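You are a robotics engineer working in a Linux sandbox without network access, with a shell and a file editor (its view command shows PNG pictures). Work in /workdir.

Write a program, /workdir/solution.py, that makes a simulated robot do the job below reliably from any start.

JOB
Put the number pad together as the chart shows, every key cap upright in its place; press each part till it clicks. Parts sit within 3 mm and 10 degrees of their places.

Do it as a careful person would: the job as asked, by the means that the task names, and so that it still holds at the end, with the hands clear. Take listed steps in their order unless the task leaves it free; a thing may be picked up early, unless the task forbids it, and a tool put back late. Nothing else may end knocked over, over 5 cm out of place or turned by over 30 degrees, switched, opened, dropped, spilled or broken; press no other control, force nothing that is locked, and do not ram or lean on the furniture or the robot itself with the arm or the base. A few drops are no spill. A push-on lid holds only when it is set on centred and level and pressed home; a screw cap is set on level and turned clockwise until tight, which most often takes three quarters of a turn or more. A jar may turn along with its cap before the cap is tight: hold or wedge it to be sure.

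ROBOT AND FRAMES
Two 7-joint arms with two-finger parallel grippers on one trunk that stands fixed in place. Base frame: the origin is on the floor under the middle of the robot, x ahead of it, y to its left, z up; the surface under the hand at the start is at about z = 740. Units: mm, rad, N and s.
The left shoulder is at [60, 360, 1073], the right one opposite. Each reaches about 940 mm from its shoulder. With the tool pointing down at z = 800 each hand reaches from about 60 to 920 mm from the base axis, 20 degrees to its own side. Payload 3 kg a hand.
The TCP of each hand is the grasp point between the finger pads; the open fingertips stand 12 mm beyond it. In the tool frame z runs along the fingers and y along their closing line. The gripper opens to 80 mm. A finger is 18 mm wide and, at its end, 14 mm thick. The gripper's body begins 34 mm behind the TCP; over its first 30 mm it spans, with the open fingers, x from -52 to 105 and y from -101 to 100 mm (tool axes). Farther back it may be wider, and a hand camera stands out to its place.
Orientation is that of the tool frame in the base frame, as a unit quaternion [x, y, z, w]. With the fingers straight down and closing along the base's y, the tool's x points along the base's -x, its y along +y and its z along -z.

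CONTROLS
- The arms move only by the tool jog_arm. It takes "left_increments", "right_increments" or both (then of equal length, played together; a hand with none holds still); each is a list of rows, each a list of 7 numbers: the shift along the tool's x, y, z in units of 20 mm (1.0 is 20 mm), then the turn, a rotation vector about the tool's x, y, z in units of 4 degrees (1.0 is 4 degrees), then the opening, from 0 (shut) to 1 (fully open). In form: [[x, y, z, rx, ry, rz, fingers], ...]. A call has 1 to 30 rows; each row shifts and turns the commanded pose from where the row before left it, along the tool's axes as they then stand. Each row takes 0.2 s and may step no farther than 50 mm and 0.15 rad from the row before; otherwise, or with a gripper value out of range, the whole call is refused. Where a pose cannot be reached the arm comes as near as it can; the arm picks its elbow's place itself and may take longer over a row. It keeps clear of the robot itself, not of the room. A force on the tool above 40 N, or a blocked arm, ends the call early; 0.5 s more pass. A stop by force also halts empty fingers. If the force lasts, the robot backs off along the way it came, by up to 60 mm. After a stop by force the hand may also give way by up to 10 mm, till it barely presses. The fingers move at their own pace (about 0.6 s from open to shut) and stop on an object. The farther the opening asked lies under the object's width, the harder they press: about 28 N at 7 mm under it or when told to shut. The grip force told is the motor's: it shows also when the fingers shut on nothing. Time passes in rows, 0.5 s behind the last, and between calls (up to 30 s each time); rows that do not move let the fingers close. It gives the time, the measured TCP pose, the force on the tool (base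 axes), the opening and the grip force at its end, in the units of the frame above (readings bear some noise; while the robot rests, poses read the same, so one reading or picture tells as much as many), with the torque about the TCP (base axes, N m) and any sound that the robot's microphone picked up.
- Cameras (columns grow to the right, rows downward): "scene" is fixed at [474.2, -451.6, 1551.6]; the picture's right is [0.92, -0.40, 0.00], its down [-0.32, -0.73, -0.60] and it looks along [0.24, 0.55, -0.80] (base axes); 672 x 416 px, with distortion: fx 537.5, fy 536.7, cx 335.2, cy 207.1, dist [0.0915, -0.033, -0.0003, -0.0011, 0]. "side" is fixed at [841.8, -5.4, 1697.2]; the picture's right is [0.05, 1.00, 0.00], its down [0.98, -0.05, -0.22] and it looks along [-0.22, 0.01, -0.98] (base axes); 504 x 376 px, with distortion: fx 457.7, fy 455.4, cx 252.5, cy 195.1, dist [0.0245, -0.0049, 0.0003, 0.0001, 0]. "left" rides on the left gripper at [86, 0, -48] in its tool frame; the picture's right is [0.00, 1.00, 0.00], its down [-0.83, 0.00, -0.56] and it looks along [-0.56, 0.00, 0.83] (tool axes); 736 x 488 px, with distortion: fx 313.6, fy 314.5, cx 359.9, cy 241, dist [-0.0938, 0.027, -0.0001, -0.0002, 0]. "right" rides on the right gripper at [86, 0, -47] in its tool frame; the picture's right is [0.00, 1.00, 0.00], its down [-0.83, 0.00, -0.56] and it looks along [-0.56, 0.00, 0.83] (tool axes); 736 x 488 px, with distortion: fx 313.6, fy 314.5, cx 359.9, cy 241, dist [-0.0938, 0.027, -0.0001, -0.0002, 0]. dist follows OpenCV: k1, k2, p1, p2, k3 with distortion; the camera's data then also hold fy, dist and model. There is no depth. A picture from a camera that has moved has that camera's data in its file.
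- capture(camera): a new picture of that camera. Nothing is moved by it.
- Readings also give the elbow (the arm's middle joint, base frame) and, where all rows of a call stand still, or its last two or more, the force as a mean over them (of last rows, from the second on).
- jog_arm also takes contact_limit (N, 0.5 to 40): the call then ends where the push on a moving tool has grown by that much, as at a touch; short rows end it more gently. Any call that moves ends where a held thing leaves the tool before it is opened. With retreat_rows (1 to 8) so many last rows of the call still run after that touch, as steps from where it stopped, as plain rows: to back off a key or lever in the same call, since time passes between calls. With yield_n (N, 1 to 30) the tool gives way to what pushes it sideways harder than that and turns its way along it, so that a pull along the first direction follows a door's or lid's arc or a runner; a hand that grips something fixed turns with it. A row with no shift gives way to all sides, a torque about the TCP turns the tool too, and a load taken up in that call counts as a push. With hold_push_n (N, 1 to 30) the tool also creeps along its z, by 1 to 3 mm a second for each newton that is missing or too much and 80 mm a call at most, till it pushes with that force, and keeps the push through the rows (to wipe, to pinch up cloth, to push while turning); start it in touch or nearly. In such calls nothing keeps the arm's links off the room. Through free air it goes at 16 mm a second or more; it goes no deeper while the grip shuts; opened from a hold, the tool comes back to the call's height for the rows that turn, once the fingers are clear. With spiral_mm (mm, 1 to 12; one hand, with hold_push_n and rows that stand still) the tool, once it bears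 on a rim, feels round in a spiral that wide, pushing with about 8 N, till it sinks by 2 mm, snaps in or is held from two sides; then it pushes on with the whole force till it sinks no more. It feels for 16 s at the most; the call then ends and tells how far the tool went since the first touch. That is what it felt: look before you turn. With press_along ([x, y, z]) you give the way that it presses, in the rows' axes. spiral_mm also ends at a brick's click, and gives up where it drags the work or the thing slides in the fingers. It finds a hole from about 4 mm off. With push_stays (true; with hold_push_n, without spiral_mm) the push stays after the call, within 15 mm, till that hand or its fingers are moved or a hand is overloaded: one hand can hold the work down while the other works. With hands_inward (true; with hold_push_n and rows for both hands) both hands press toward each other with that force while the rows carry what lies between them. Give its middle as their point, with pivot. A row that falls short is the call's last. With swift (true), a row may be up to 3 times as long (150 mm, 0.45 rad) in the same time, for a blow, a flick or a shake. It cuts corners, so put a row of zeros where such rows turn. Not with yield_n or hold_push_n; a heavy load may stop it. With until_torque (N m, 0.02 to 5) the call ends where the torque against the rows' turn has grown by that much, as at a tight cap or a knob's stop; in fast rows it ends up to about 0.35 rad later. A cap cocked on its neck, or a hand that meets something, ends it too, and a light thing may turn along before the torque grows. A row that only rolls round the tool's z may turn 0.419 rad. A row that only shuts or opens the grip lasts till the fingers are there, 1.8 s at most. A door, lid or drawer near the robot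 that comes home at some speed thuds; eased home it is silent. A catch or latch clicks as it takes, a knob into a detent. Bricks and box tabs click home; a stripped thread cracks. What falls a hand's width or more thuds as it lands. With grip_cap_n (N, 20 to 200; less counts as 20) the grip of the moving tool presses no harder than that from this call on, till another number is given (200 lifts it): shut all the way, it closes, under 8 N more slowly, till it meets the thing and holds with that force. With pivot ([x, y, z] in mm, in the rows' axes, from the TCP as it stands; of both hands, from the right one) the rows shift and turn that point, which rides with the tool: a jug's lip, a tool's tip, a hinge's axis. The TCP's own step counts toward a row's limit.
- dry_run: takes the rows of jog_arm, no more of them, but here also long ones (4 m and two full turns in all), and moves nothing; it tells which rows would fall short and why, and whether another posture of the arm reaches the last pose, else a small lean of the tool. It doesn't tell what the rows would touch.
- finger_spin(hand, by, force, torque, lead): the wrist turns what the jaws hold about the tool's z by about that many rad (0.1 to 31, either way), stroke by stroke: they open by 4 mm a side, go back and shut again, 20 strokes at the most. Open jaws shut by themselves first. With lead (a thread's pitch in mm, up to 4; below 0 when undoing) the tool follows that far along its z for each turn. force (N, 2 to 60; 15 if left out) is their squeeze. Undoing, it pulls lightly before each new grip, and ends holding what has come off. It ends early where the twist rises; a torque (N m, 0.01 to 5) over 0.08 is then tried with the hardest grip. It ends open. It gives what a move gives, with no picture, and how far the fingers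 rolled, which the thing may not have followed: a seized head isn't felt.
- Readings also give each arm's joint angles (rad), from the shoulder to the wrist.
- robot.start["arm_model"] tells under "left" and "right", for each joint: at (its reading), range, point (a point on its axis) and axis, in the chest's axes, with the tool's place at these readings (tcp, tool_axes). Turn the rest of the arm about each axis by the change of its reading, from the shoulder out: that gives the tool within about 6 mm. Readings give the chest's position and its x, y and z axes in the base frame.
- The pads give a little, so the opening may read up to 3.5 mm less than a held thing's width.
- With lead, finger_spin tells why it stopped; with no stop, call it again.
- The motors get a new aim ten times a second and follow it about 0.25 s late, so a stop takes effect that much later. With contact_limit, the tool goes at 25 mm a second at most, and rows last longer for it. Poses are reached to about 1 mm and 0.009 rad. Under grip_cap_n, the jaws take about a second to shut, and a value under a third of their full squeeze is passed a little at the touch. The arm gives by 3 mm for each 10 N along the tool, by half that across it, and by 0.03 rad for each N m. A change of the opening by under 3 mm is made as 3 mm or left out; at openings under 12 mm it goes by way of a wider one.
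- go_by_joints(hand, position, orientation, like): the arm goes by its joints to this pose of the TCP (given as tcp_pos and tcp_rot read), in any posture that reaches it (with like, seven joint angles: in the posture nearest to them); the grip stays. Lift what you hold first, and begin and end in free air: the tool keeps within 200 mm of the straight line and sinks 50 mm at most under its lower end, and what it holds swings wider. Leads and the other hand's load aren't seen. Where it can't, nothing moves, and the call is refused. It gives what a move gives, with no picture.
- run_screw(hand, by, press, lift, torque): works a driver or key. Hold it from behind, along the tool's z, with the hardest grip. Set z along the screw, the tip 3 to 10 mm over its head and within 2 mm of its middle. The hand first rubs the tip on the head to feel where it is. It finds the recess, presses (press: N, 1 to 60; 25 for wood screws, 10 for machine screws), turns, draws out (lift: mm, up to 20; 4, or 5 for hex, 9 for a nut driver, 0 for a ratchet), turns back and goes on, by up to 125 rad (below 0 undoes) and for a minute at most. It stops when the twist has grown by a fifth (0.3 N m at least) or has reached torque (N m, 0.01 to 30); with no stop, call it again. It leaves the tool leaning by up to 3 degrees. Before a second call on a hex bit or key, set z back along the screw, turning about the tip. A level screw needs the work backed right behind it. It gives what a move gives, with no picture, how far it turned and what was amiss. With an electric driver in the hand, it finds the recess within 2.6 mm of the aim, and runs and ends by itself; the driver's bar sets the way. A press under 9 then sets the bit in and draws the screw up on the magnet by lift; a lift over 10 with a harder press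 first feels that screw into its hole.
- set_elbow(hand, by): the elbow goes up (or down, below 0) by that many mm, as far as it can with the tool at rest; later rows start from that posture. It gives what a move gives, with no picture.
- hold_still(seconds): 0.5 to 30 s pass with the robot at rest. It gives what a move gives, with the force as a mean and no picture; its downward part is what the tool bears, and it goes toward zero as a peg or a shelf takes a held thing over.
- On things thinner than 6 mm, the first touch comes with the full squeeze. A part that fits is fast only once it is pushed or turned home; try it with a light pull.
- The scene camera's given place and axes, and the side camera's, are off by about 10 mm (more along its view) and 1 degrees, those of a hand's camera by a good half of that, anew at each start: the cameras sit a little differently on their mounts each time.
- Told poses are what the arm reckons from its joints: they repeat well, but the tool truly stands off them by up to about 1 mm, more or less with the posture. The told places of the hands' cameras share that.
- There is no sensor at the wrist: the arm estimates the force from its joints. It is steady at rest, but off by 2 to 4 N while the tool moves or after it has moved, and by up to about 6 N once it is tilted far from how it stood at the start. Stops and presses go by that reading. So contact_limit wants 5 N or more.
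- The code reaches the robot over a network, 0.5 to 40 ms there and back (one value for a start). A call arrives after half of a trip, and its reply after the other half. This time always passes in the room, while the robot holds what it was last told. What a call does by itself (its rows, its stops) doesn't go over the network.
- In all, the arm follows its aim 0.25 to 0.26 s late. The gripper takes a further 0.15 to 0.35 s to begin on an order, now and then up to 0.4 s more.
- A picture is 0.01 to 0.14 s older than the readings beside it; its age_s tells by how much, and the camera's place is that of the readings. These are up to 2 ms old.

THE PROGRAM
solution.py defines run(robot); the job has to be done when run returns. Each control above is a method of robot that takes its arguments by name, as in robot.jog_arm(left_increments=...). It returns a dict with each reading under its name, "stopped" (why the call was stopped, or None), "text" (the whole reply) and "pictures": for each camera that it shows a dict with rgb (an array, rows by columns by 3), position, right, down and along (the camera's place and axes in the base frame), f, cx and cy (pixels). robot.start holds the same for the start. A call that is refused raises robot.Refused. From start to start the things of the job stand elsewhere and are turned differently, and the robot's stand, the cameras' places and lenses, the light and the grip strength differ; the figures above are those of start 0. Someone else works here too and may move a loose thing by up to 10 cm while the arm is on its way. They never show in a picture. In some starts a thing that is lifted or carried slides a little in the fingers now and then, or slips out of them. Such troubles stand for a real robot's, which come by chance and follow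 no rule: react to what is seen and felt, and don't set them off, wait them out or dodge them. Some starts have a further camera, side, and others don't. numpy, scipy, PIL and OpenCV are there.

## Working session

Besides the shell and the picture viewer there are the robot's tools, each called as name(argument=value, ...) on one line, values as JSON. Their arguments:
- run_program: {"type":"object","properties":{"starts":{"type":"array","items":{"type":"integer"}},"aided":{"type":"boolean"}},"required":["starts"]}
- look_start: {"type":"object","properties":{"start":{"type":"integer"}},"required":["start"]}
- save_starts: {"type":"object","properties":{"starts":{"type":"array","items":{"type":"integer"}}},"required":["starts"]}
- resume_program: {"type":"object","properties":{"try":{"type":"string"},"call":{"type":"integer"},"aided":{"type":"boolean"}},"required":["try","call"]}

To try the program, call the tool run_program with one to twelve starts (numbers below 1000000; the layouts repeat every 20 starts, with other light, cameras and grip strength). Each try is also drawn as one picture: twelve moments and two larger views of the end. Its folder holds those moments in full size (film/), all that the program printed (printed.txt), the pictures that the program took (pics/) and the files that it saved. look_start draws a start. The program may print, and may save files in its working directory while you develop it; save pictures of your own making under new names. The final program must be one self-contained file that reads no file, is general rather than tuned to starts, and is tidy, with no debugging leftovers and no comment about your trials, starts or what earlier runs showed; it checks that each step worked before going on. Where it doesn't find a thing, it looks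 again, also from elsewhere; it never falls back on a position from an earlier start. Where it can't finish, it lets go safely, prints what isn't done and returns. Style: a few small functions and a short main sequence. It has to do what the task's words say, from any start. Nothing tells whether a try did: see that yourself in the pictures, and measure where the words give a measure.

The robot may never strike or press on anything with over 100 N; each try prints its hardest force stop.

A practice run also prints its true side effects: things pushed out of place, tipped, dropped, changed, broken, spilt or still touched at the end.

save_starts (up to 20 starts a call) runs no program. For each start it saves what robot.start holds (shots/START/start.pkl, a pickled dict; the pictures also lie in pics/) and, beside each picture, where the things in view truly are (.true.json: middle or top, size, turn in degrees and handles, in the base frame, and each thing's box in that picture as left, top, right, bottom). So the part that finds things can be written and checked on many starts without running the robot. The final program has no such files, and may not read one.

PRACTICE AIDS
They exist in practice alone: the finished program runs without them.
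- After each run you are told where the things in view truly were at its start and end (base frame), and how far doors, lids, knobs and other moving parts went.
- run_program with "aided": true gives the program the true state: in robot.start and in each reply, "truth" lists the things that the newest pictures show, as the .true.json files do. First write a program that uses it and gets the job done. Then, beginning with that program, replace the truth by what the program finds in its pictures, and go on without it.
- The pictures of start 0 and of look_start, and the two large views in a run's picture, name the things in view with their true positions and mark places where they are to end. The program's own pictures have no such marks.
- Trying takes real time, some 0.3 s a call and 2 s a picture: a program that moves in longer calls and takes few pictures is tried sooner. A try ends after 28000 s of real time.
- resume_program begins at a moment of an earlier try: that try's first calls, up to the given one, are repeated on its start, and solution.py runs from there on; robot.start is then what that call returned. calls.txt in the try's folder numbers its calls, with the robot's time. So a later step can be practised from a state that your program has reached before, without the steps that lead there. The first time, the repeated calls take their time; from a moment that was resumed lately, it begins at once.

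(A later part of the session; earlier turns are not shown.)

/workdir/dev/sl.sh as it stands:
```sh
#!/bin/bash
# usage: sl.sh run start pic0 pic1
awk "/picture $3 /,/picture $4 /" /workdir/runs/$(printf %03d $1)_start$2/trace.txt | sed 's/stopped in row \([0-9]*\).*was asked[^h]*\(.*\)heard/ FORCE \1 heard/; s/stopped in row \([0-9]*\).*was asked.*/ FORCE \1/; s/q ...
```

View /workdir/v/t30.png

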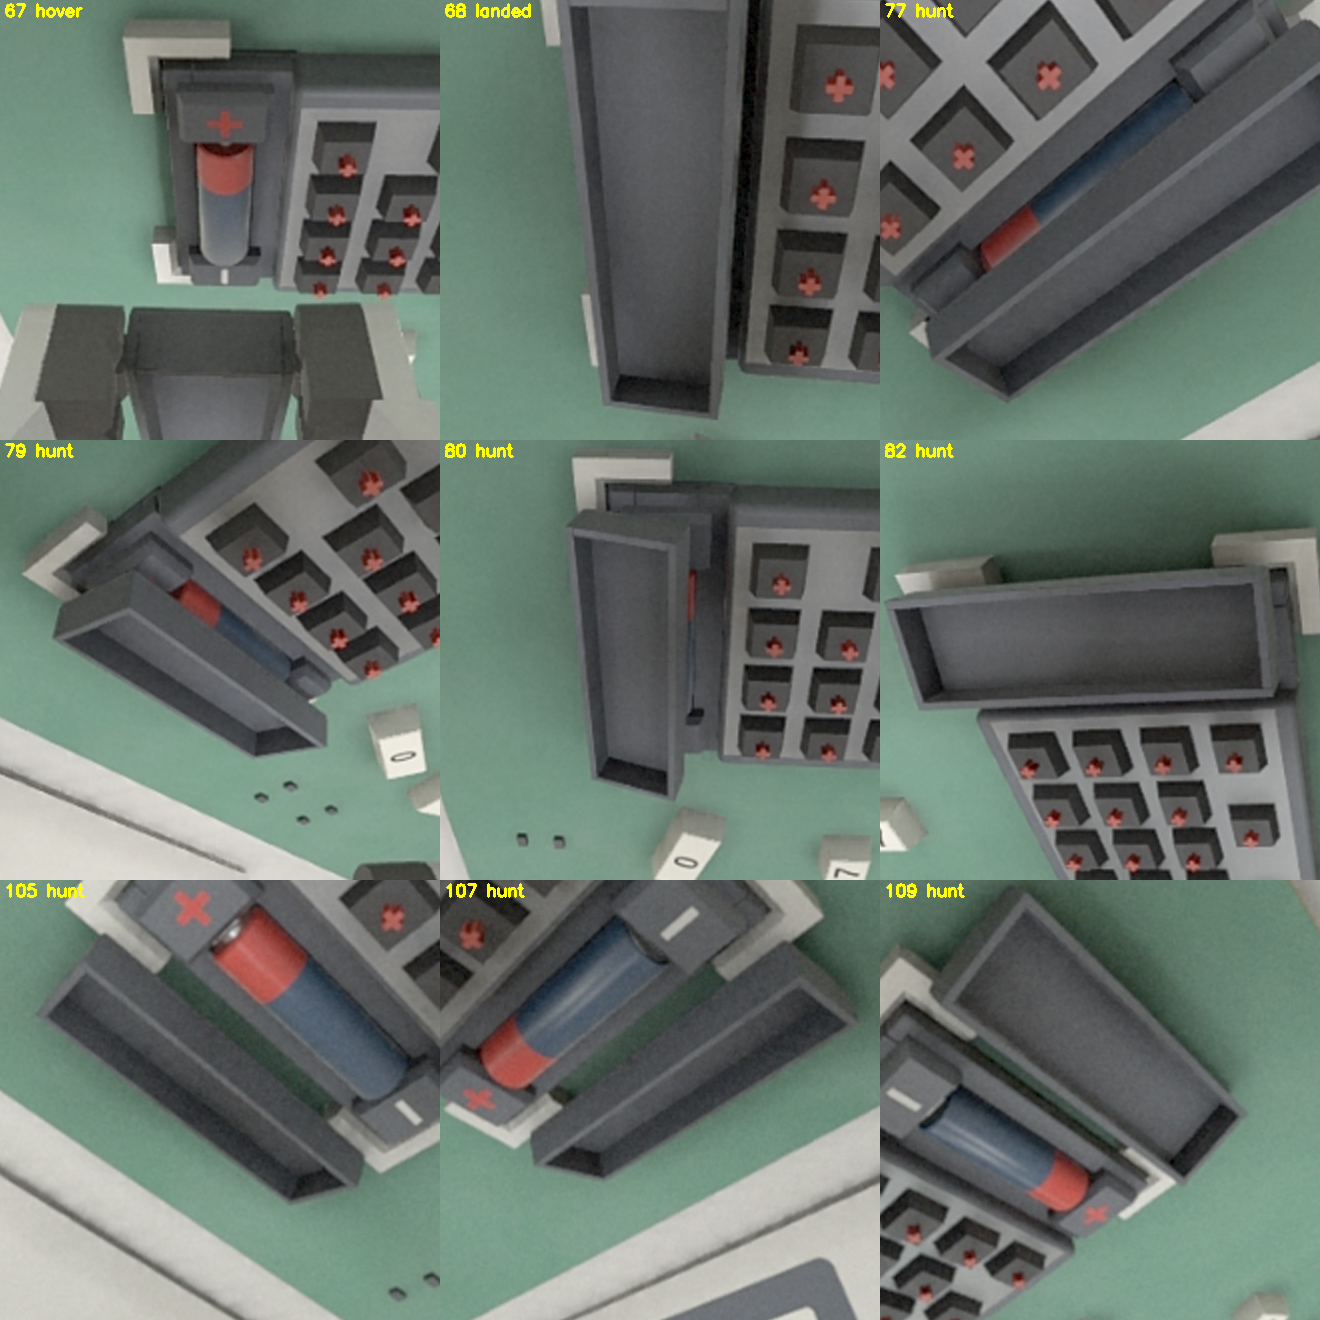

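```bash
cd /workdir && dev/sl.sh 24 4 34 37 | tail -22; echo; grep -n -B14 -m1 "TROUBLE" runs/020_start7/trace.txt | sed 's/  */ /g' | cut -c1-170; echo; dev/sl.sh 24 5 77 79 | tail -14; echo; for d in runs/01[0-9]_* runs/00[5-9]_*; do grep -H "left the tool" $d/trace.txt $d/printed.txt 2>/dev/null | sed 's/  */ /g; s/runs.//; s/.trace.txt//; s/stopped in//; s/; the comm.*//' | cut -c1-190; done
```

```text
plan cell cover right price 37.4 hand [ -0. -47.79 15.38] [ 89.9 -0. -10. -0. ] [ 90. 0. -10. 0.] body 15.6
 . l [659.7, 379.6, 1009.9] [ 0. -0. 0.] err [-0.3 -0.4 -0.1] F [2.2, 1.3, 0.8] gap 79.6 0.0 t 213.8 
 . l [660.0, 379.4, 1009.8] [0. 0. 0.] err [ 0. -0.6 -0.2] F [2.6, 1.4, 1.8] gap 79.6 0.1 t 214.6 
 . r [825.8, -183.9, 810.5] [ 90. 0. -10.] err [-0.7 -1.2 -1.3] F [-2.6, -0.1, -0.2] gap 34.9 0.1 t 218.0 
 . r [825.7, -183.9, 810.4] [ 90. 0. -10.] err F [-2.8, 0.0, -0.1] gap 34.9 0.0 t 218.9 
 # picture 35 over cell cover
seen [ 826.65 -135.76 750.4 0.02 0. ] 0.94 
 . r [826.4, -183.1, 783.3] [90. -0. -9.] err [-0.3 0.4 0.5] F [-1.1, 0.6, -1.1] gap 34.9 0.1 t 221.3 
 . r [827.0, -183.9, 770.2] [ 90. 0. -10.] err [ 0.3 -0.4 0.4] F [-0.8, 0.8, -0.8] gap 34.9 0.1 t 222.6 
 . r [827.2, -183.6, 765.3] [ 90. 0. -10.] err [ 0.5 -0.1 -0.5] F [-1.6, 1.1, -1.4] gap 34.9 0.0 t 223.7 
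 . r [827.2, -183.6, 765.4] [ 90. 0. -10.] err F [-1.5, 1.4, -1.1] gap 26.6 17.1 t 225.7 
 . r [827.2, -183.6, 765.4] [ 90. 0. -10.] err F [-1.8, 1.3, -1.1] gap 26.6 17.5 t 226.6 
 # picture 36 grip
grip [0.08 0.3 0. 0. 0. ] 0.78 gap 26.6
 . r [826.4, -184.0, 808.5] [ 90. -0. -10.] err [-0.3 -0.5 -1.5] F [-1.0, 0.8, -1.7] gap 26.6 17.1 t 227.6 
 . r [800.8, -61.6, 828.9] [ 90. -0. -10.] err [ 4.1 -18.8 -2.5] F [-1.7, 0.2, -1.2] gap 0.0 0.1 t 229.4 stopped in row 5 (right hand): the held thing left the tool; the commanded pose is no
 . r [800.9, -61.8, 829.2] [ 90. -0. -10.] err F [-0.7, -0.1, -1.3] gap 6.0 0.0 t 231.0 
 . r [800.9, -61.8, 829.3] [ 90. -0. -10.] err [ 0.1 -0.2 0.4] F [-0.4, -0.1, -1.2] gap 6.0 0.0 t 231.7 
EVENT cell cover TROUBLE it slipped out of the fingers
 . r [787.1, 32.3, 835.3] [90. -8. -8.] err [-0.8 0.5 -0.5] F [-1.6, 1.2, -1.1] gap 0.0 5.8 t 233.0 
 . r [787.1, 32.1, 835.4] [90. -8. -8.] err F [-0.7, 0.9, -0.8] gap 0.0 5.5 t 234.0 
 # picture 37 landed

183-grip [-0.24 2.33 0. 0.24 0. ] 0.56 gap 26.7
184- . r [764.8, -94.8, 809.6] [ 0. -0. -10.] err [-1.1 -0. -0.8] F [-0.4, 0.4, 0.0] gap 26.7 17.3 t 217.1 
185- . r [796.7, -47.1, 832.7] [ 90. 0. -11.] err [ 0. -0.8 0.7] F [-0.2, 0.6, 0.5] gap 26.7 17.0 t 220.4 
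186- . r [796.7, -47.1, 832.5] [ 90. 0. -11.] err F [-0.2, 0.6, 0.2] gap 26.7 17.6 t 221.3 
187- # picture 39 hover
188-hover [ 0.02 -1.15 0. 0.01 0. ] 0.74 gap 26.7
189-EVENT cell cover put back
190- . r [765.5, -94.4, 810.3] [ 0. -0. -10.] err [-0.4 0.4 -0.2] F [0.9, 1.8, 1.7] gap 26.7 17.0 t 224.5 
191- . r [766.2, -94.1, 783.1] [ -0. 0. -10.] err [ 0.3 0.7 -0.1] F [0.6, 1.4, 2.2] gap 26.7 17.8 t 225.3 
192- . r [765.5, -94.9, 765.3] [ -0. 0. -10.] err [-0.4 -0.1 5.1] F [0.2, 1.1, 1.7] gap 26.7 17.3 t 228.4 stopped in row 12 (right hand): the force on the tool changed by
193- . r [765.6, -94.9, 765.3] [ -0. 0. -10.] err F [0.4, 1.0, 1.4] gap 32.7 0.1 t 230.1 
194- . r [765.1, -94.9, 808.6] [ -0. 0. -10.] err [-0.4 0. -0.3] F [-0.9, 0.6, 0.6] gap 32.7 0.1 t 231.4 
195- . r [765.1, -94.9, 808.4] [ -0. 0. -10.] err F [-1.0, 0.6, 0.8] gap 38.7 0.2 t 232.9 
196- . r [765.1, -94.9, 808.4] [ -0. 0. -10.] err [-0.4 0. -0.5] F [-1.0, 0.6, 0.8] gap 38.7 0.0 t 233.7 
197:EVENT cell cover TROUBLE it slid in the fingers

 . r [732.2, -155.9, 767.2] [17. -0. -0.] err [-0.1 0.1 -0.4] F [0.7, 1.5, 1.8] gap 23.9 0.0 t 606.1 
 . r [732.2, -155.9, 763.4] [16. 0. 0.] err [-0.1 0.1 -0.2] F [1.4, 1.9, 2.7] gap 23.9 0.1 t 607.0 
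 . r [732.2, -155.9, 763.7] [16. 0. 0.] err F [1.3, 1.9, 2.1] gap 16.6 19.1 t 609.1 
 . r [732.3, -155.9, 763.7] [16. 0. 0.] err F [1.3, 1.9, 2.1] gap 16.6 19.4 t 610.1 
 # picture 78 grip
grip [-0.13 0.01 0. 0. 0. ] 0.89 gap 16.6
 . r [731.9, -156.0, 808.4] [16. 0. 0.] err [-0.4 0. -0.4] F [1.5, -0.2, -0.5] gap 16.6 18.8 t 611.0 
 . r [722.6, -77.1, 819.1] [ 8. -0. 0.] err [ 9.5 -73. -10.6] F [-0.5, 0.3, 2.3] gap 5.4 0.1 t 612.1 stopped in row 3 (right hand): the held thing left the tool; the commanded pose is now th
 . r [722.8, -77.0, 819.3] [ 8. -0. 0.] err F [0.4, 1.3, 0.6] gap 11.3 0.0 t 613.8 
 . r [722.8, -77.0, 819.3] [ 8. -0. 0.] err [0.2 0.1 0.2] F [0.5, 1.4, 0.4] gap 11.3 0.1 t 614.5 
EVENT 3 TROUBLE it slipped out of the fingers
 . r [746.2, 0.8, 843.6] [ 8. -0. 0.] err [-0.5 0.1 -0.5] F [-0.4, 0.8, 1.3] gap 0.0 6.8 t 615.9 
 . r [746.3, 0.7, 843.8] [ 8. -0. 0.] err F [-0.2, 0.7, 0.4] gap 0.0 6.5 t 616.8 
 # picture 79 landed

017_start4: . l [847.2, 135.3, 810.7] [-90. 9. -0.] err [-0.2 0.5 -0.4] F [-2.2, 2.6, 1.9] gap 7.9 0.1 t 106.5  row 2 (left hand): the held thing left the tool
017_start4: . l [768.1, -22.1, 793.7] [ 0. -0. -4.] err [1.2 1.2 1.7] F [-2.0, 1.7, 0.2] gap 0.0 15.5 t 294.8  row 4 (left hand): the held thing left the tool
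017_start4: . r [728.4, -213.7, 808.2] [79. 0. 0.] err [ -1.9 -209. -21.7] F [-0.6, -1.2, -1.8] gap 0.0 8.9 t 927.1  row 1 (right hand): the held thing left the tool
017_start5: . l [727.6, 34.7, 827.8] [-0. -0. 0.] err [-1.4 0.9 -1.1] F [1.1, 1.4, -1.0] gap 0.0 0.0 t 428.8  row 7 (left hand): the held thing left the tool
017_start5: . r [791.0, -214.2, 808.6] [72. -0. 0.] err [0.4 0.1 0.2] F [1.0, 0.5, 0.7] gap 10.6 0.1 t 888.3  row 2 (right hand): the held thing left the tool
017_start5: . r [790.0, -214.1, 809.4] [72. 0. 0.] err [-0.1 0.2 0.8] F [-0.1, -1.0, -0.4] gap 9.5 0.0 t 906.0  row 2 (right hand): the held thing left the tool
017_start6: . l [796.2, 5.8, 833.9] [-89. 9. 0.] err [ 1.1 -0.8 0.6] F [-0.6, -0.1, -2.1] gap 0.2 0.0 t 107.2  row 6 (left hand): the held thing left the tool
017_start6: . r [724.7, -23.6, 826.9] [87. -0. -0.] err [ 13.6 -38.3 -3.2] F [1.4, 0.9, 2.0] gap 1.8 0.0 t 1025.3  row 6 (right hand): the held thing left the tool
006_start0/printed.txt:left go [671.7 167.5 765.5] g 15.0 err [0.3 0.1 3. ] [ 0.11 -0. 0.05] F [-0.4, -1.5, 0.3] gap 14.6 28.4 t 20.4  row 3 (left hand): the held thing left the tool
006_start0/printed.txt:left go [672.7 109.5 767.5] g 15.0 err [ 1.3 -0.3 2.5] [ 0. 0. -0.02] F [0.4, -0.1, 0.2] gap 14.6 13.0 t 30.5  row 3 (left hand): the held thing left the tool
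006_start0/printed.txt:left go [728.7 226.5 790. ] g 9.0 err [ 0.4 0.2 -0.1] [0.11 0.12 0.26] F [-1.0, 0.1, -0.5] gap 4.7 0.1 t 44.7  row 2 (left hand): the held thing left the tool
006_start0/printed.txt:left go [729.7 168.5 790. ] g 0 err [-0.6 -0.6 0. ] [ 0. 0. -0.15] F [-0.4, -0.8, -2.5] gap 8.4 0.1 t 53.4  row 2 (left hand): the held thing left the tool
006_start0/printed.txt:left go [673.7 221.5 769. ] g 0 err [0.4 0.3 3.3] [ 0.02 -0.11 0.26] F [-0.7, 0.8, 0.0] gap 0.0 21.6 t 61.6  row 4 (left hand): the held thing left the tool
007_start0/printed.txt:left go [729.7 168.5 805. ] g 0 err [-0.3 0.4 -1.3] [ 0.13 0.09 -0.01] F [-2.0, 1.3, -1.2] gap 1.1 0.0 t 53.2  row 3 (left hand): the held thing left the tool
```

```bash
cd /workdir && ls && wc -l src/*.py && cat src/a_geometry.py
```

```text
bak
build.sh
dev
pics
runs
shots
solution.py
src
start0
tools_m.py
v
  307 src/a_geometry.py
  325 src/b_vision.py
  177 src/b_wstray.py
  190 src/c_arm.py
   84 src/d_setup.py
   99 src/e_bench.py
   68 src/f_handling.py
  252 src/g_rescue.py
  216 src/h_fitting.py
   40 src/y_dev.py
   57 src/z_run.py
 1815 total
"""Puts a number pad together: cell, cell cover, then the key caps as the chart shows them."""
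from contextlib import contextmanager, suppress
from dataclasses import dataclass
from itertools import product

import cv2
import numpy as np
from scipy import ndimage
from scipy.optimize import least_squares, linear_sum_assignment
from scipy.spatial.transform import Rotation

# Sizes of the pad and its parts in mm. Heights count from the mat. The pad's frame lies under the
# middle of the key field, with x toward the cell bay and y to the left.
PITCH = 19.05
STEM_Z = 23.1                       # where the red of a stem appears to be
STEM_TOP = 24.2
CAP_SEAT_Z = 22.2                   # underside of a cap that is home
CAP_HEIGHT = 10.0
BAY_X = 66.6
MAT_THICK = 10.0
CHART_PITCH = 37.0
LIGHT, DARK, BLUE, GREEN = range(4)

# The key places as (row, column) of their stems, with the rows and columns that the cap spans.
SEATS = {(r, c): (1, 1) for r in range(4) for c in range(3)}
SEATS.update({(0, 3): (1, 1), (1.5, 3): (2, 1), (3.5, 3): (2, 1), (4, 0.5): (1, 2), (4, 2): (1, 1)})

# The hand, in the tool's frame.
TIP = 12.1
FINGER_WIDTH = 18.0
FINGER_THICK = 14.0
CAMERA_AT = np.array([86.0, 0.0, -47.5])
CAMERA_AXES = np.array([[0.0, -0.829, -0.559], [1.0, 0.0, 0.0], [0.0, -0.559, 0.829]])
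DOWN = np.diag([-1.0, 1.0, -1.0])
UP = np.array([0.0, 0.0, 1.0])


# ---------------------------------------------------------------- geometry

def turn(axis, degrees):
    return Rotation.from_euler(axis, degrees, degrees=True).as_matrix()


def frame(position=(0, 0, 0), rotation=np.eye(3)):
    pose = np.eye(4)
    pose[:3, :3], pose[:3, 3] = rotation, position
    return pose


def level(position, yaw=0.0):
    return frame(position, turn("z", yaw))


def shifted(pose, shift):
    return frame(pose[:3, 3] + shift, pose[:3, :3])


def nudged(pose, step):
    """The pose moved by a shift and a rotation vector, both in its own axes."""
    return pose @ frame(step[:3], Rotation.from_rotvec(step[3:]).as_matrix())


def carry(pose, points):
    return np.asarray(points, float) @ pose[:3, :3].T + pose[:3, 3]


def yaw_of(pose):
    return np.degrees(np.arctan2(pose[1, 0], pose[0, 0]))


def apart(a, b):
    """Level distance between two poses."""
    return float(np.linalg.norm(a[:2, 3] - b[:2, 3]))


def stem_point(seat, z=STEM_Z):
    return np.array([(2 - seat[0]) * PITCH, (1.5 - seat[1]) * PITCH, z])


def rectangle(length, width, z):
    return np.array([[1, 1, 0], [-1, 1, 0], [-1, -1, 0], [1, -1, 0]]) * [length / 2, width / 2, 0] + [0, 0, z]


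def inverse(pose):
    return np.linalg.inv(pose)


class Solid:
    """A convex body, spanned by two rings of corners. A part's frame lies under its middle."""

    def __init__(self, first, second, colour):
        n = len(first)
        self.colour = colour
        self.corners = np.vstack([first, second])
        self.size = np.ptp(self.corners, axis=0)
        self.middle = self.corners.mean(axis=0)
        self.round = n > 4
        faces = [[i, (i + 1) % n, n + i] for i in range(n)] + [[0, 1, 2], [n, n + 1, n + 2]]
        a, b, c = (self.corners[k] for k in np.transpose(faces))
        normals = np.cross(b - a, c - a)
        normals *= np.sign(np.sum(normals * (a - self.middle), axis=1))[:, None]
        self.normals = normals / np.linalg.norm(normals, axis=1)[:, None]
        self.offsets = np.sum(self.normals * a, axis=1)
        # Each edge as its two corners and its two faces; the last two faces are those of the rings.
        self.edges = np.array([edge for i in range(n) for edge in (
            (i, (i + 1) % n, i, n), (n + i, n + (i + 1) % n, i, n + 1), (i, n + i, i, (i - 1) % n))])

    def edge_points(self, eye, creases):
        """Points along the edges that show from the eye, and the edges' directions there."""
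        facing = self.normals @ eye > self.offsets
        points, directions = [], []
        for i, j, one, other in self.edges:
            if facing[one] != facing[other] or (creases and facing[one] and not self.round):
                run = self.corners[j] - self.corners[i]
                length = np.linalg.norm(run)
                count = max(1, min(24, int(length / 1.2)))
                shares = np.linspace(0.1, 0.9, count) if count > 1 else [0.5]
                points += [self.corners[i] + share * run for share in shares]
                directions += [run / length] * count
        return np.array(points), np.array(directions)


class World:
    """Solids at known poses."""

    def __init__(self, things):
        self.things = things
        self.normals = np.vstack([solid.normals @ pose[:3, :3].T for solid, pose in things])
        self.offsets = np.hstack([solid.offsets + solid.normals @ (pose[:3, 3] @ pose[:3, :3]) for solid, pose in things])
        self.firsts = np.cumsum([0] + [len(solid.normals) for solid, _ in things[:-1]])

    def room(self, points):
        """The least distance from a set of points (or from each of many sets) to the solids; below 0 inside."""
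        beyond = np.asarray(points) @ self.normals.T - self.offsets
        return np.maximum.reduceat(beyond, self.firsts, axis=-1).min(axis=(-1, -2))


def block(x, y, length, width, top, bottom=0.0, colour=DARK):
    return Solid(*(rectangle(length, width, z) + [x, y, 0] for z in (bottom, top)), colour)


def pad_blocks():
    """The bare pad: body, bay, switches with their stems, and the brackets round its corners."""
    blocks = [block(-1, 0, 108, 90, 14.3), block(BAY_X, 0, 27, 90, 3)]
    for side in (1, -1):
        blocks += [block(BAY_X + 10.2 * side, 0, 6.5, 90, 8.5), block(BAY_X, 33.2 * side, 21, 15.5, 15)]
        for end in (1, -1):
            blocks += [block(12 + 72.5 * end, 41 * side, 7, 25, 7, colour=LIGHT),
                       block(12 + 63.5 * end, 50 * side, 25, 7, 7, colour=LIGHT)]
    for seat in SEATS:
        blocks += [block(*stem_point(seat)[:2], size, size, top) for size, top in ((14, 19.5), (4, STEM_TOP))]
    return blocks


def cap_solid(span):
    length, width = (18.0 + PITCH * (n - 1) for n in span)
    return Solid(rectangle(length, width, 0), rectangle(length - 3, width - 3, CAP_HEIGHT), LIGHT)


def cell_solid():
    angles = np.linspace(0, 2 * np.pi, 20, endpoint=False)
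    ring = np.c_[7 * np.sin(angles), np.zeros(20), 7 + 7 * np.cos(angles)]
    return Solid(ring - [0, 23.3, 0], ring + [0, 25, 0], BLUE)


CAPS = {span: cap_solid(span) for span in set(SEATS.values())}
CELL = cell_solid()                 # its red end lies toward -y
COVER = block(0, 0, 27, 87.5, 10.5)
OVERTURNED = frame(CAP_HEIGHT * UP, turn("x", 180))
PAD_BLOCKS = pad_blocks()
CHART = block(0, 0, 1000, 500, 200, colour=LIGHT)       # lies behind the chart's face
TABLE = block(0, 0, 1000, 1600, -MAT_THICK, -50, LIGHT)


@dataclass(eq=False)
class Place:
    """Where a part belongs; the pose is that of the part when home, in the pad's frame."""
    name: str
    solid: Solid
    pose: np.ndarray
    seat: tuple = None


# The caps go on in an order that leaves the fingers room beside all but the last three.
CAP_ORDER = [(0, 3), (0, 0), (0, 2), (0, 1), (1, 2), (1, 0), (2, 0), (4, 0.5), (4, 2), (3, 0), (3, 2), (3.5, 3),
             (2, 1), (1.5, 3), (1, 1), (2, 2), (3, 1)]
PLACES = [Place("the cell", CELL, level((BAY_X, 0, 3))), Place("the cell cover", COVER, level((BAY_X, 0, 9.75)))]
PLACES += [Place(f"the cap in row {int(seat[0]) + 1}, column {int(seat[1]) + 1}", CAPS[SEATS[seat]],
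                 level(stem_point(seat, CAP_SEAT_Z)), seat) for seat in CAP_ORDER]


# ---------------------------------------------------------------- pictures

class View:
    """A picture with its camera. A hand's camera is placed from the tool and corrected by the mount."""

    def __init__(self, picture, mount=np.zeros(6), tool=None, gap=None):
        self.rgb = np.asarray(picture["rgb"], np.float32)[..., :3]
        self.focal = np.array([picture["f"], picture.get("fy", picture["f"])])
        self.centre = np.array([picture["cx"], picture["cy"]])
        self.dist = np.array(picture.get("dist", [0.0] * 5), float)
        u, _, v = np.linalg.svd(np.transpose([picture["right"], picture["down"], picture["along"]]))
        position = picture["position"] if tool is None else tool[:3, 3] + u @ v @ CAMERA_AXES.T @ CAMERA_AT
        self.told = frame(position, u @ v)
        self.pose = nudged(self.told, mount)
        self.tool = tool
        self.clear = np.ones(self.rgb.shape[:2], np.uint8)
        if tool is not None:
            self.hide_fingers(gap)

    def hide_fingers(self, gap):
        for side in (-1, 1):
            pad = [(x, side * (gap / 2 + y), z) for x in (-10, 10) for y in (-1, 15.5) for z in (-9, 13)]
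            stalk = [(x, side * (gap / 2 + y), z) for x in (-11, 11)
                     for y, z in ((6, -5), (17, -5), (6, -40), (32, -40))]
            for corners in (pad, stalk):
                self.clear[self.mask(carry(self.tool, corners))] = 0

    def project(self, points, pose=None):
        pose = self.pose if pose is None else pose
        local = (np.asarray(points, float) - pose[:3, 3]) @ pose[:3, :3]
        xy = local[..., :2] / np.maximum(local[..., 2:], 1.0)
        k1, k2, p1, p2, _ = self.dist
        r2 = np.minimum(np.sum(xy ** 2, axis=-1, keepdims=True), 4.0)
        skew = 2 * xy[..., :1] * xy[..., 1:] * [p1, p2] + (r2 + 2 * xy ** 2) * [p2, p1]
        return (xy * (1 + k1 * r2 + k2 * r2 ** 2) + skew) * self.focal + self.centre

    def straighten(self, pixels):
        """Pixels as directions (x, y, 1) in the camera's frame."""
        matrix = np.array([[self.focal[0], 0, self.centre[0]], [0, self.focal[1], self.centre[1]], [0, 0, 1]])
        xy = cv2.undistortPointsIter(np.asarray(pixels, float).reshape(-1, 1, 2), matrix, self.dist,
                                     None, None, (cv2.TERM_CRITERIA_COUNT, 20, 0)).reshape(-1, 2)
        return np.c_[xy, np.ones(len(xy))]

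    def on_plane(self, pixels, z):
        rays = self.straighten(pixels) @ self.pose[:3, :3].T
        eye = self.pose[:3, 3]
        return eye + rays * ((z - eye[2]) / np.minimum(rays[:, 2], -1e-3))[:, None]

    def mask(self, points):
        """The part of the picture that a convex body with these corners covers."""
        canvas = np.zeros(self.rgb.shape[:2], np.uint8)
        hull = cv2.convexHull(np.clip(self.project(points) * 16, -1e5, 1e5).astype(np.int32))
        return cv2.fillConvexPoly(canvas, hull, 1, shift=4).astype(bool)

    def shows(self, points):
        return sample(self.clear, self.project(points), cv2.INTER_NEAREST, cv2.BORDER_CONSTANT) > 0


def sample(image, pixels, method=cv2.INTER_LINEAR, border=cv2.BORDER_REPLICATE):
    pixels = np.asarray(pixels, np.float32)
    grid = pixels if pixels.ndim == 3 else pixels[None]
    values = cv2.remap(image, grid[..., 0], grid[..., 1], method, borderMode=border)
    return values if pixels.ndim == 3 else values[0]


def blobs(mask, least):
    """The connected patches of a mask that have at least so many pixels, largest first."""
    _, labels, stats, _ = cv2.connectedComponentsWithStats(mask.astype(np.uint8), connectivity=4)
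    areas = stats[1:, cv2.CC_STAT_AREA]
    return [labels == i + 1 for i in np.argsort(-areas) if areas[i] >= least]


def pixels_of(mask):
    return np.argwhere(mask)[:, ::-1].astype(float)


def edge_offsets(view, image, points, directions, span):
    """For each edge point: its pixel, the edge's normal, and how far along it the picture's edge lies."""
    pixels = view.project(points)
    along = view.project(points + 0.5 * directions) - pixels
    normals = along[:, ::-1] * [1, -1] / (np.linalg.norm(along, axis=1)[:, None] + 1e-9)
    steps = np.arange(-span - 1.75, span + 2, 0.5)
    profile = np.atleast_3d(sample(image, pixels[:, None] + steps[None, :, None] * normals[:, None]))
    slope = np.linalg.norm(profile[:, 3:] - profile[:, :-3], axis=2)
    steps = steps[3:] - 0.75
    peak = 2 + np.argmax((slope * np.exp(-0.5 * (steps / span) ** 2))[:, 2:-2], axis=1)
    rows = np.arange(len(points))
    before, top, after = (slope[rows, peak + k] for k in (-2, 0, 2))
    between = np.clip(0.5 * (after - before) / np.maximum(2 * top - before - after, 1e-3), -1, 1)
    return pixels, normals, steps[peak] + between, top


def fit_edges(view, image, solid, pose, free, spans=(5, 3, 2, 2), creases=False):
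    """Moves a solid along its free axes (indices into a nudge) till its edges lie on the picture's.

    Returns the pose and the share of the visible edge points that the picture confirms."""
    units = np.eye(6)[list(free)] * [1, 1, 1, 0.1, 0.1, 0.1]
    share = 0.0
    for span in spans:
        local, directions = solid.edge_points(carry(inverse(pose), view.pose[:3, 3]), creases)
        seen = view.shows(carry(pose, local))
        if seen.sum() < 12:
            return pose, 0.0
        local, directions = local[seen], directions[seen] @ pose[:3, :3].T
        pixels, normals, offsets, strength = edge_offsets(view, image, carry(pose, local), directions, span)
        slopes = np.transpose([np.sum((view.project(carry(nudged(pose, 0.1 * unit), local)) - pixels)
                                      * normals, axis=1) * 10 for unit in units])
        trust = np.clip(strength / 10 - 0.3, 0, 1)
        misfit = offsets
        for scale in (span, span / 2, max(span / 4, 0.4), max(span / 6, 0.4)):
            weighted = slopes * (trust / (1 + (misfit / scale) ** 2))[:, None]
            step = np.linalg.solve(weighted.T @ slopes + 0.5 * np.eye(len(units)), weighted.T @ offsets)
            misfit = offsets - slopes @ step
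        pose = nudged(pose, step @ units)
        share = float(np.mean((np.abs(misfit) < 0.8) & (trust > 0.2)))
    return pose, share
```

```bash
cd /workdir && cat src/b_vision.py
```

```text
# ---------------------------------------------------------------- finding the mat and the pad

def green_mask(view):
    smooth = cv2.GaussianBlur(view.rgb, (0, 0), 1.0)
    green = (smooth[..., 1] - np.maximum(smooth[..., 0], smooth[..., 2])) / (smooth[..., 1] + 10)
    sure = green > 0.1
    return green > 0.5 * np.median(green[sure]) if sure.sum() > 500 else np.zeros_like(sure)


def off_mat(view, green):
    """How far each pixel's colour is from the mat's, whatever the shade."""
    colour = np.median(view.rgb[green], axis=0) if green.any() else np.ones(3, np.float32)
    colour /= np.linalg.norm(colour)
    return np.linalg.norm(view.rgb - (view.rgb @ colour)[..., None] * colour, axis=2)


def shades_of(view, green):
    """The logarithm of each pixel's colour over the mat's, which takes out the light's strength and cast."""
    smooth = cv2.GaussianBlur(view.rgb, (0, 0), 0.7) + 4
    return np.log(smooth / (np.median(smooth[green], axis=0) if green.any() else 90))


def islands(green, least):
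    """The patches within the mat's outline that are not green."""
    patches = blobs(green, 2000)
    if not patches:
        return []
    hull = cv2.convexHull(pixels_of(patches[0]).astype(np.int32))
    inside = cv2.erode(cv2.fillConvexPoly(np.zeros(green.shape, np.uint8), hull, 1), np.ones((5, 5), np.uint8))
    return blobs((inside > 0) & ~green, least)


def pad_guesses(views, z):
    """Where the pad may be: the largest thing on the mat in each view, then the mat's middle."""
    things, middles = [], []
    for view in views:
        green = green_mask(view)
        for island in islands(green, 300)[:1]:
            things.append(view.on_plane(pixels_of(island)[::7], z).mean(axis=0))
        if green.any():
            middles.append(np.median(view.on_plane(pixels_of(green)[::50], z), axis=0))
    return things + middles


def red_spots(view):
    """The middles of the small red patches in a picture."""
    red, green, blue = np.moveaxis(view.rgb, 2, 0)
    redness = red - np.maximum(green, blue)
    found = (redness > 16) & (green < 0.66 * red) & (green - blue < 0.22 * red) & (view.clear > 0)
    labels, _ = ndimage.label(found)
    spots = []
    for number, box in enumerate(ndimage.find_objects(labels), 1):
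        box = tuple(slice(max(0, side.start - 2), side.stop + 2) for side in box)
        patch = labels[box] == number
        if 6 <= patch.sum() <= 700:
            weight = redness[box] * ndimage.binary_dilation(patch)
            row, column = ndimage.center_of_mass(np.maximum(weight - 0.55 * weight.max(), 0))
            spots.append((column + box[1].start, row + box[0].start))
    return np.reshape(spots, (-1, 2))


def match_stems(view, z):
    """Finds the bare pad's pattern of stems anywhere in a picture: (points on the pad, pixels) or None."""
    spots = red_spots(view)
    if len(spots) < 12:
        return None
    stems = np.array([stem_point(seat) for seat in SEATS])
    pattern = stems[:, :2] @ [1, 1j]
    seen = view.on_plane(spots, z)[:, :2] @ [1, 1j]
    anchor = stem_point((1, 1))[:2] @ [1, 1j]
    best = np.zeros(len(stems), bool), None
    for a, b in product(seen, seen):
        if 0.8 < abs(a - b) / (2 * PITCH) < 1.25:
            placed = a + (pattern - anchor) * (a - b) / (2 * PITCH)
            misses = np.abs(placed[:, None] - seen)
            if (misses.min(axis=1) < 3.5).sum() > best[0].sum():
                best = misses.min(axis=1) < 3.5, misses.argmin(axis=1)
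    hit, nearest = best
    return (stems[hit], spots[nearest[hit]]) if hit.sum() >= 15 else None


def fit_mount(sightings, pad, mat_z=None):
    """The camera's mount and the pad's pose that best explain views of the stems.

    A told pose is a little off for a whole view, so the pattern's shape counts more than its place."""
    def unpack(values):
        return values[:6], level([*values[6:8], values[8] if mat_z is None else mat_z], values[9])

    def misfit(values):
        mount, pose = unpack(values)
        errors = [view.project(carry(pose, points), nudged(view.told, mount)) - pixels
                  for view, points, pixels in sightings]
        errors = np.vstack([error - 0.9 * error.mean(axis=0) for error in errors])
        return np.concatenate([errors.ravel() / 0.3, mount / [10, 10, 10, 0.02, 0.02, 0.02]])

    result = least_squares(misfit, [*np.zeros(6), *pad[:3, 3], yaw_of(pad)], loss="soft_l1",
                           x_scale=[1, 1, 1, 0.01, 0.01, 0.01, 1, 1, 1, 1])
    return (*unpack(result.x), 0.3 * float(np.sqrt(np.mean(result.fun ** 2))))


def rough_pad(view, points, pixels, z):
    seen = view.on_plane(pixels, z)[:, :2] @ [1, 1j]
    rotation, origin = np.polyfit(points[:, :2] @ [1, 1j], seen, 1)
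    return level([origin.real, origin.imag, z - STEM_Z], np.degrees(np.angle(rotation)))


# ---------------------------------------------------------------- reading the chart and the caps

INK_SCALE = 4.0         # pixels per mm of a cap's print
KEY_MARGIN = 0.04       # between a key of the chart and the edge of its square, in squares
CHART_CELL = 60         # pixels per key of the straightened chart


def key_field_corners(view):
    """The corners of the chart's key field as camera directions, from its top left, clockwise."""
    red, green, blue = np.moveaxis(cv2.GaussianBlur(view.rgb, (0, 0), 0.7), 2, 0)
    for orange in blobs((red > 90) & (blue < 0.5 * red) & (green > 0.4 * red) & (green < 0.8 * red), 300)[:4]:
        light = (red > 0.72 * np.median(red[orange])).astype(np.uint8)
        light = cv2.morphologyEx(light, cv2.MORPH_CLOSE, np.ones((5, 5), np.uint8))
        for field in blobs(light, 5 * orange.sum()):
            field = ndimage.binary_fill_holes(field)
            if field[orange].mean() < 0.9 or not 7 < field.sum() / orange.sum() < 17:
                continue
            outline = view.straighten(pixels_of(field & ~ndimage.binary_erosion(field)))
            corners = quadrilateral(outline[:, :2])
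            if corners is not None and view.clear[field].all():
                rays = np.c_[corners, np.ones(4)]
                rays = rays if np.linalg.det(rays[:3]) > 0 else rays[::-1]
                heights = rays @ view.pose[2, :3] / np.linalg.norm(rays, axis=1)
                return np.roll(rays, -np.argmax(heights + np.roll(heights, -1)), axis=0)
    return None


def quadrilateral(outline):
    """The four corners of an outline with four straight sides, or None."""
    hull = cv2.convexHull(outline.astype(np.float32))
    rough = cv2.approxPolyDP(hull, 0.03 * cv2.arcLength(hull, True), True)[:, 0]
    if len(rough) != 4:
        return None
    lines = []
    for a, b in zip(rough, np.roll(rough, -1, axis=0)):
        local = (outline - a) @ [1, 1j] / ((b - a) @ [1, 1j])
        side = outline[(np.abs(local.real - 0.5) < 0.42) & (np.abs(local.imag) < 0.04)]
        if len(side) < 20:
            return None
        dx, dy, x, y = cv2.fitLine(side.astype(np.float32), cv2.DIST_L1, 0, 1e-4, 1e-4).ravel()
        lines.append(np.cross([x, y, 1], [x + dx, y + dy, 1]))
    crossings = np.cross(lines, np.roll(lines, 1, axis=0))
    return crossings[:, :2] / crossings[:, 2:]


def ink_of(red):
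    """The darkness of the print on a key's face, from 0 to 1."""
    paper = cv2.GaussianBlur(cv2.morphologyEx(red, cv2.MORPH_CLOSE, np.ones((19, 19), np.uint8)), (0, 0), 3)
    return np.clip((1 - red / np.maximum(paper, 1) - 0.1) / 0.7, 0, 1)


def read_chart(view):
    """The print that the chart shows for each seat and the pose of the chart's face; None if not in view."""
    corners = key_field_corners(view)
    if corners is None:
        return None
    square = np.float32([2, 2.5] + np.array([[-1, -1], [1, -1], [1, 1], [-1, 1]]) * (np.array([2, 2.5]) - KEY_MARGIN))
    mapping = cv2.getPerspectiveTransform(square, corners[:, :2].astype(np.float32))
    prints = {}
    for (row, column), (rows, columns) in SEATS.items():
        u, v = np.meshgrid(*(middle + 0.5 + np.arange(-half, half + 1) / CHART_CELL for middle, half in (
            (column, int((columns / 2 - 0.09) * CHART_CELL)), (row, int((rows / 2 - 0.09) * CHART_CELL)))))
        rays = np.dstack([u, v, np.ones_like(u)]) @ mapping.T
        pixels = view.project(carry(view.pose, 100 * rays / rays[..., 2:]))
        prints[row, column] = ink_of(sample(view.rgb[..., 0], pixels, cv2.INTER_CUBIC))
    if any(ink.max() < 0.3 for ink in prints.values()):
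        return None
    _, rotation, position = cv2.solvePnP(np.c_[square - (2, 2.5), np.zeros(4)] * CHART_PITCH, corners[:, :2].copy(),
                                         np.eye(3), None, flags=cv2.SOLVEPNP_IPPE)
    return prints, view.pose @ frame(position.ravel(), cv2.Rodrigues(rotation)[0])


def cap_print(view, solid, pose):
    """The print on a cap's top, with the cap's +x upward."""
    half = ((solid.size[:2] / 2 - 2.3) * INK_SCALE).astype(int)
    x, y = np.meshgrid(*(np.arange(h, -h - 1, -1) / INK_SCALE for h in half), indexing="ij")
    pixels = view.project(carry(pose, np.dstack([x, y, np.full_like(x, CAP_HEIGHT)])))
    return ink_of(sample(view.rgb[..., 0], pixels, cv2.INTER_CUBIC))


def likeness(ink, model):
    """How well a cap's print agrees with one of the chart's, over small changes of size and place."""
    ink = cv2.GaussianBlur(ink, (0, 0), 0.8)
    size = np.add(ink.shape[::-1], 6)
    shifts = np.arange(-3, 4) ** 2
    best = 0.0
    for scale in (0.95, 1.0, 1.05, 1.1, 1.15):
        offset = (size - 1) / 2 - scale * np.subtract(model.shape[::-1], 1) / 2
        sized = cv2.warpAffine(model, np.c_[scale * np.eye(2), offset], tuple(size))
        scores = cv2.matchTemplate(cv2.GaussianBlur(sized, (0, 0), 0.8), ink, cv2.TM_CCORR_NORMED)
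        best = max(best, float((scores - 0.004 * (shifts + shifts[:, None])).max()))
    return best


def readings_of(ink, pose, pad, prints):
    """For each seat that the cap would fit: how badly its print fits, and its pose with the print upright.

    Where a print looks alike both ways up, the way that needs less turning is taken."""
    readings = {}
    for quarters in range(4):
        turned, upright = np.rot90(ink, -quarters).copy(), pose @ level((0, 0, 0), 90 * quarters)
        span = tuple(1 + int(side > 20 * INK_SCALE) for side in turned.shape)
        for seat in (seat for seat in SEATS if SEATS[seat] == span):
            misfit = 1 - likeness(turned, prints[seat]) + 0.03 * (1 - upright[:3, 0] @ pad[:3, 0])
            if seat not in readings or misfit < readings[seat][0]:
                readings[seat] = misfit, upright
    return readings


# ---------------------------------------------------------------- finding loose parts

@dataclass(eq=False)
class Sighting:
    solid: Solid
    pose: np.ndarray
    sharpness: float
    readings: dict = None


def outline_of(view, solid, pose):
    return cv2.convexHull(view.project(carry(pose, solid.corners)).astype(np.float32))


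def lay_over(view, solid, patch, poses):
    """Shifts each pose level so that its outline is centred on the patch; the best and its overlap."""
    hull = cv2.convexHull(pixels_of(patch).astype(np.float32))
    middle = pixels_of(patch).mean(axis=0)
    best = None, 0.0
    for pose in poses:
        z = carry(pose, solid.middle)[2]
        aim = view.on_plane([middle], z)[0]
        pose = shifted(pose, aim - carry(pose, solid.middle))
        moments = cv2.moments(outline_of(view, solid, pose))
        if moments["m00"] < 1:
            continue
        pose = shifted(pose, aim - view.on_plane([[moments["m10"] / moments["m00"],
                                                   moments["m01"] / moments["m00"]]], z)[0])
        outline = outline_of(view, solid, pose)
        both = cv2.intersectConvexConvex(hull, outline)[0]
        overlap = both / (cv2.contourArea(hull) + cv2.contourArea(outline) - both)
        if overlap > best[1]:
            best = pose, overlap
    return best


def point_red_end(view, pose):
    """The cell's pose, turned round if its red end lies toward +y."""
    ends = sample(view.rgb, view.project(carry(pose, [[0, -19, 9], [0, 19, 9]])))
    redness = ends[:, 0] - ends[:, 2]
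    return pose if redness[0] > redness[1] else pose @ level((0, 0, 0), 180)


def fit_on_mat(view, solid, pose, spans=(7, 4, 2, 2)):
    image = view.rgb if solid in (CELL, COVER) else off_mat(view, green_mask(view))
    return fit_edges(view, image, solid, pose, (0, 1, 5), spans)


def find_parts(view, pad, prints):
    """The parts that stand upright and in full view on the mat."""
    whole = cv2.erode(view.clear, np.ones((7, 7), np.uint8), borderValue=0)
    found = []
    for patch in islands(green_mask(view), 150):
        if patch.sum() > 40000 or not whole[patch].all():
            continue
        fits = [(*lay_over(view, solid, patch, [level(pad[:3, 3], yaw) for yaw in range(0, 180, 10)]), solid)
                for solid in (CAPS[1, 1], CAPS[2, 1], CELL, COVER)]
        pose, overlap, solid = max(fits, key=lambda fit: fit[1])
        pose, share = fit_on_mat(view, solid, pose) if overlap > 0.7 else (pose, 0)
        if share > 0.6 and not (solid.colour == LIGHT and share < fit_on_mat(view, solid, pose @ OVERTURNED)[1]):
            ray = view.pose[:3, 3] - pose[:3, 3]
            sighting = Sighting(solid, pose, view.focal[0] * ray[2] / (ray @ ray))
            if solid is CELL:
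                sighting.pose = point_red_end(view, pose)
            elif solid is not COVER:
                sighting.readings = readings_of(cap_print(view, solid, pose), pose, pad, prints)
            found.append(sighting)
    return found


def track_pad(view, pad, near, seats, hiding):
    """The pad's pose, set right by the bare stems in plain view; those near the given point count most."""
    spots = red_spots(view)
    shifts, weights = [], []
    for seat in seats if len(spots) else []:
        stem = carry(pad, stem_point(seat))
        foot = stem - 2 * UP
        sight = foot + np.linspace(0, 0.6, 60)[:, None] * (view.pose[:3, 3] - foot)
        misses = view.on_plane(spots, stem[2]) - stem
        miss = misses[np.argmin(np.linalg.norm(misses, axis=1))]
        if np.linalg.norm(miss) < 5 and view.shows([stem])[0] and hiding.room(sight) > 1:
            shifts.append(miss)
            weights.append(1 / (1 + (np.linalg.norm(stem[:2] - near[:2]) / 20) ** 2))
            say("   stem", NAMES[seat], miss[:2], round(weights[-1], 2)) if weights[-1] > 0.4 else None  # dev
    return shifted(pad, np.average(shifts, axis=0, weights=weights)) if shifts else pad


def warmth_at(view, points):
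    """How much redder than blue the picture is at the points."""
    shades = sample(shades_of(view, green_mask(view)), view.project(points))
    return shades[:, 0] - shades[:, 2]


def lies_in_place(view, place, home, prints):
    """Whether the picture shows the place's own part there, the right way round."""
    if place.solid is CELL:
        warmth = warmth_at(view, carry(home, [[0, y, 16] for y in (-19, -15, -4, 4, 12, 19)]))
        say("warmth", warmth)  # dev
        return warmth[:2].min() > 0.5 and np.median(warmth[2:]) < 0.1
    if place.solid is COVER:
        seen, share = fit_edges(view, view.rgb, COVER, home, (0, 1, 5), (5, 3, 2), creases=True)
        red_end = warmth_at(view, carry(home, [[x, -17, 6] for x in (-5, 0, 5)]))
        say("cover", brief(inverse(home) @ seen), share, red_end)  # dev
        return share > 0.5 and apart(seen, home) < 2.5 and red_end.max() < 0.5
    straight, *askew = (max(likeness(cap_print(view, place.solid, home @ level((dx, dy, 0), yaw)), prints[place.seat])
                            for dx, dy in product((0, -1.3, 1.3), repeat=2)) for yaw in (0, -15, 15))
    say("print", np.array([straight, *askew]))  # dev
    return straight > max(0.8, max(askew) - 0.03)
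```

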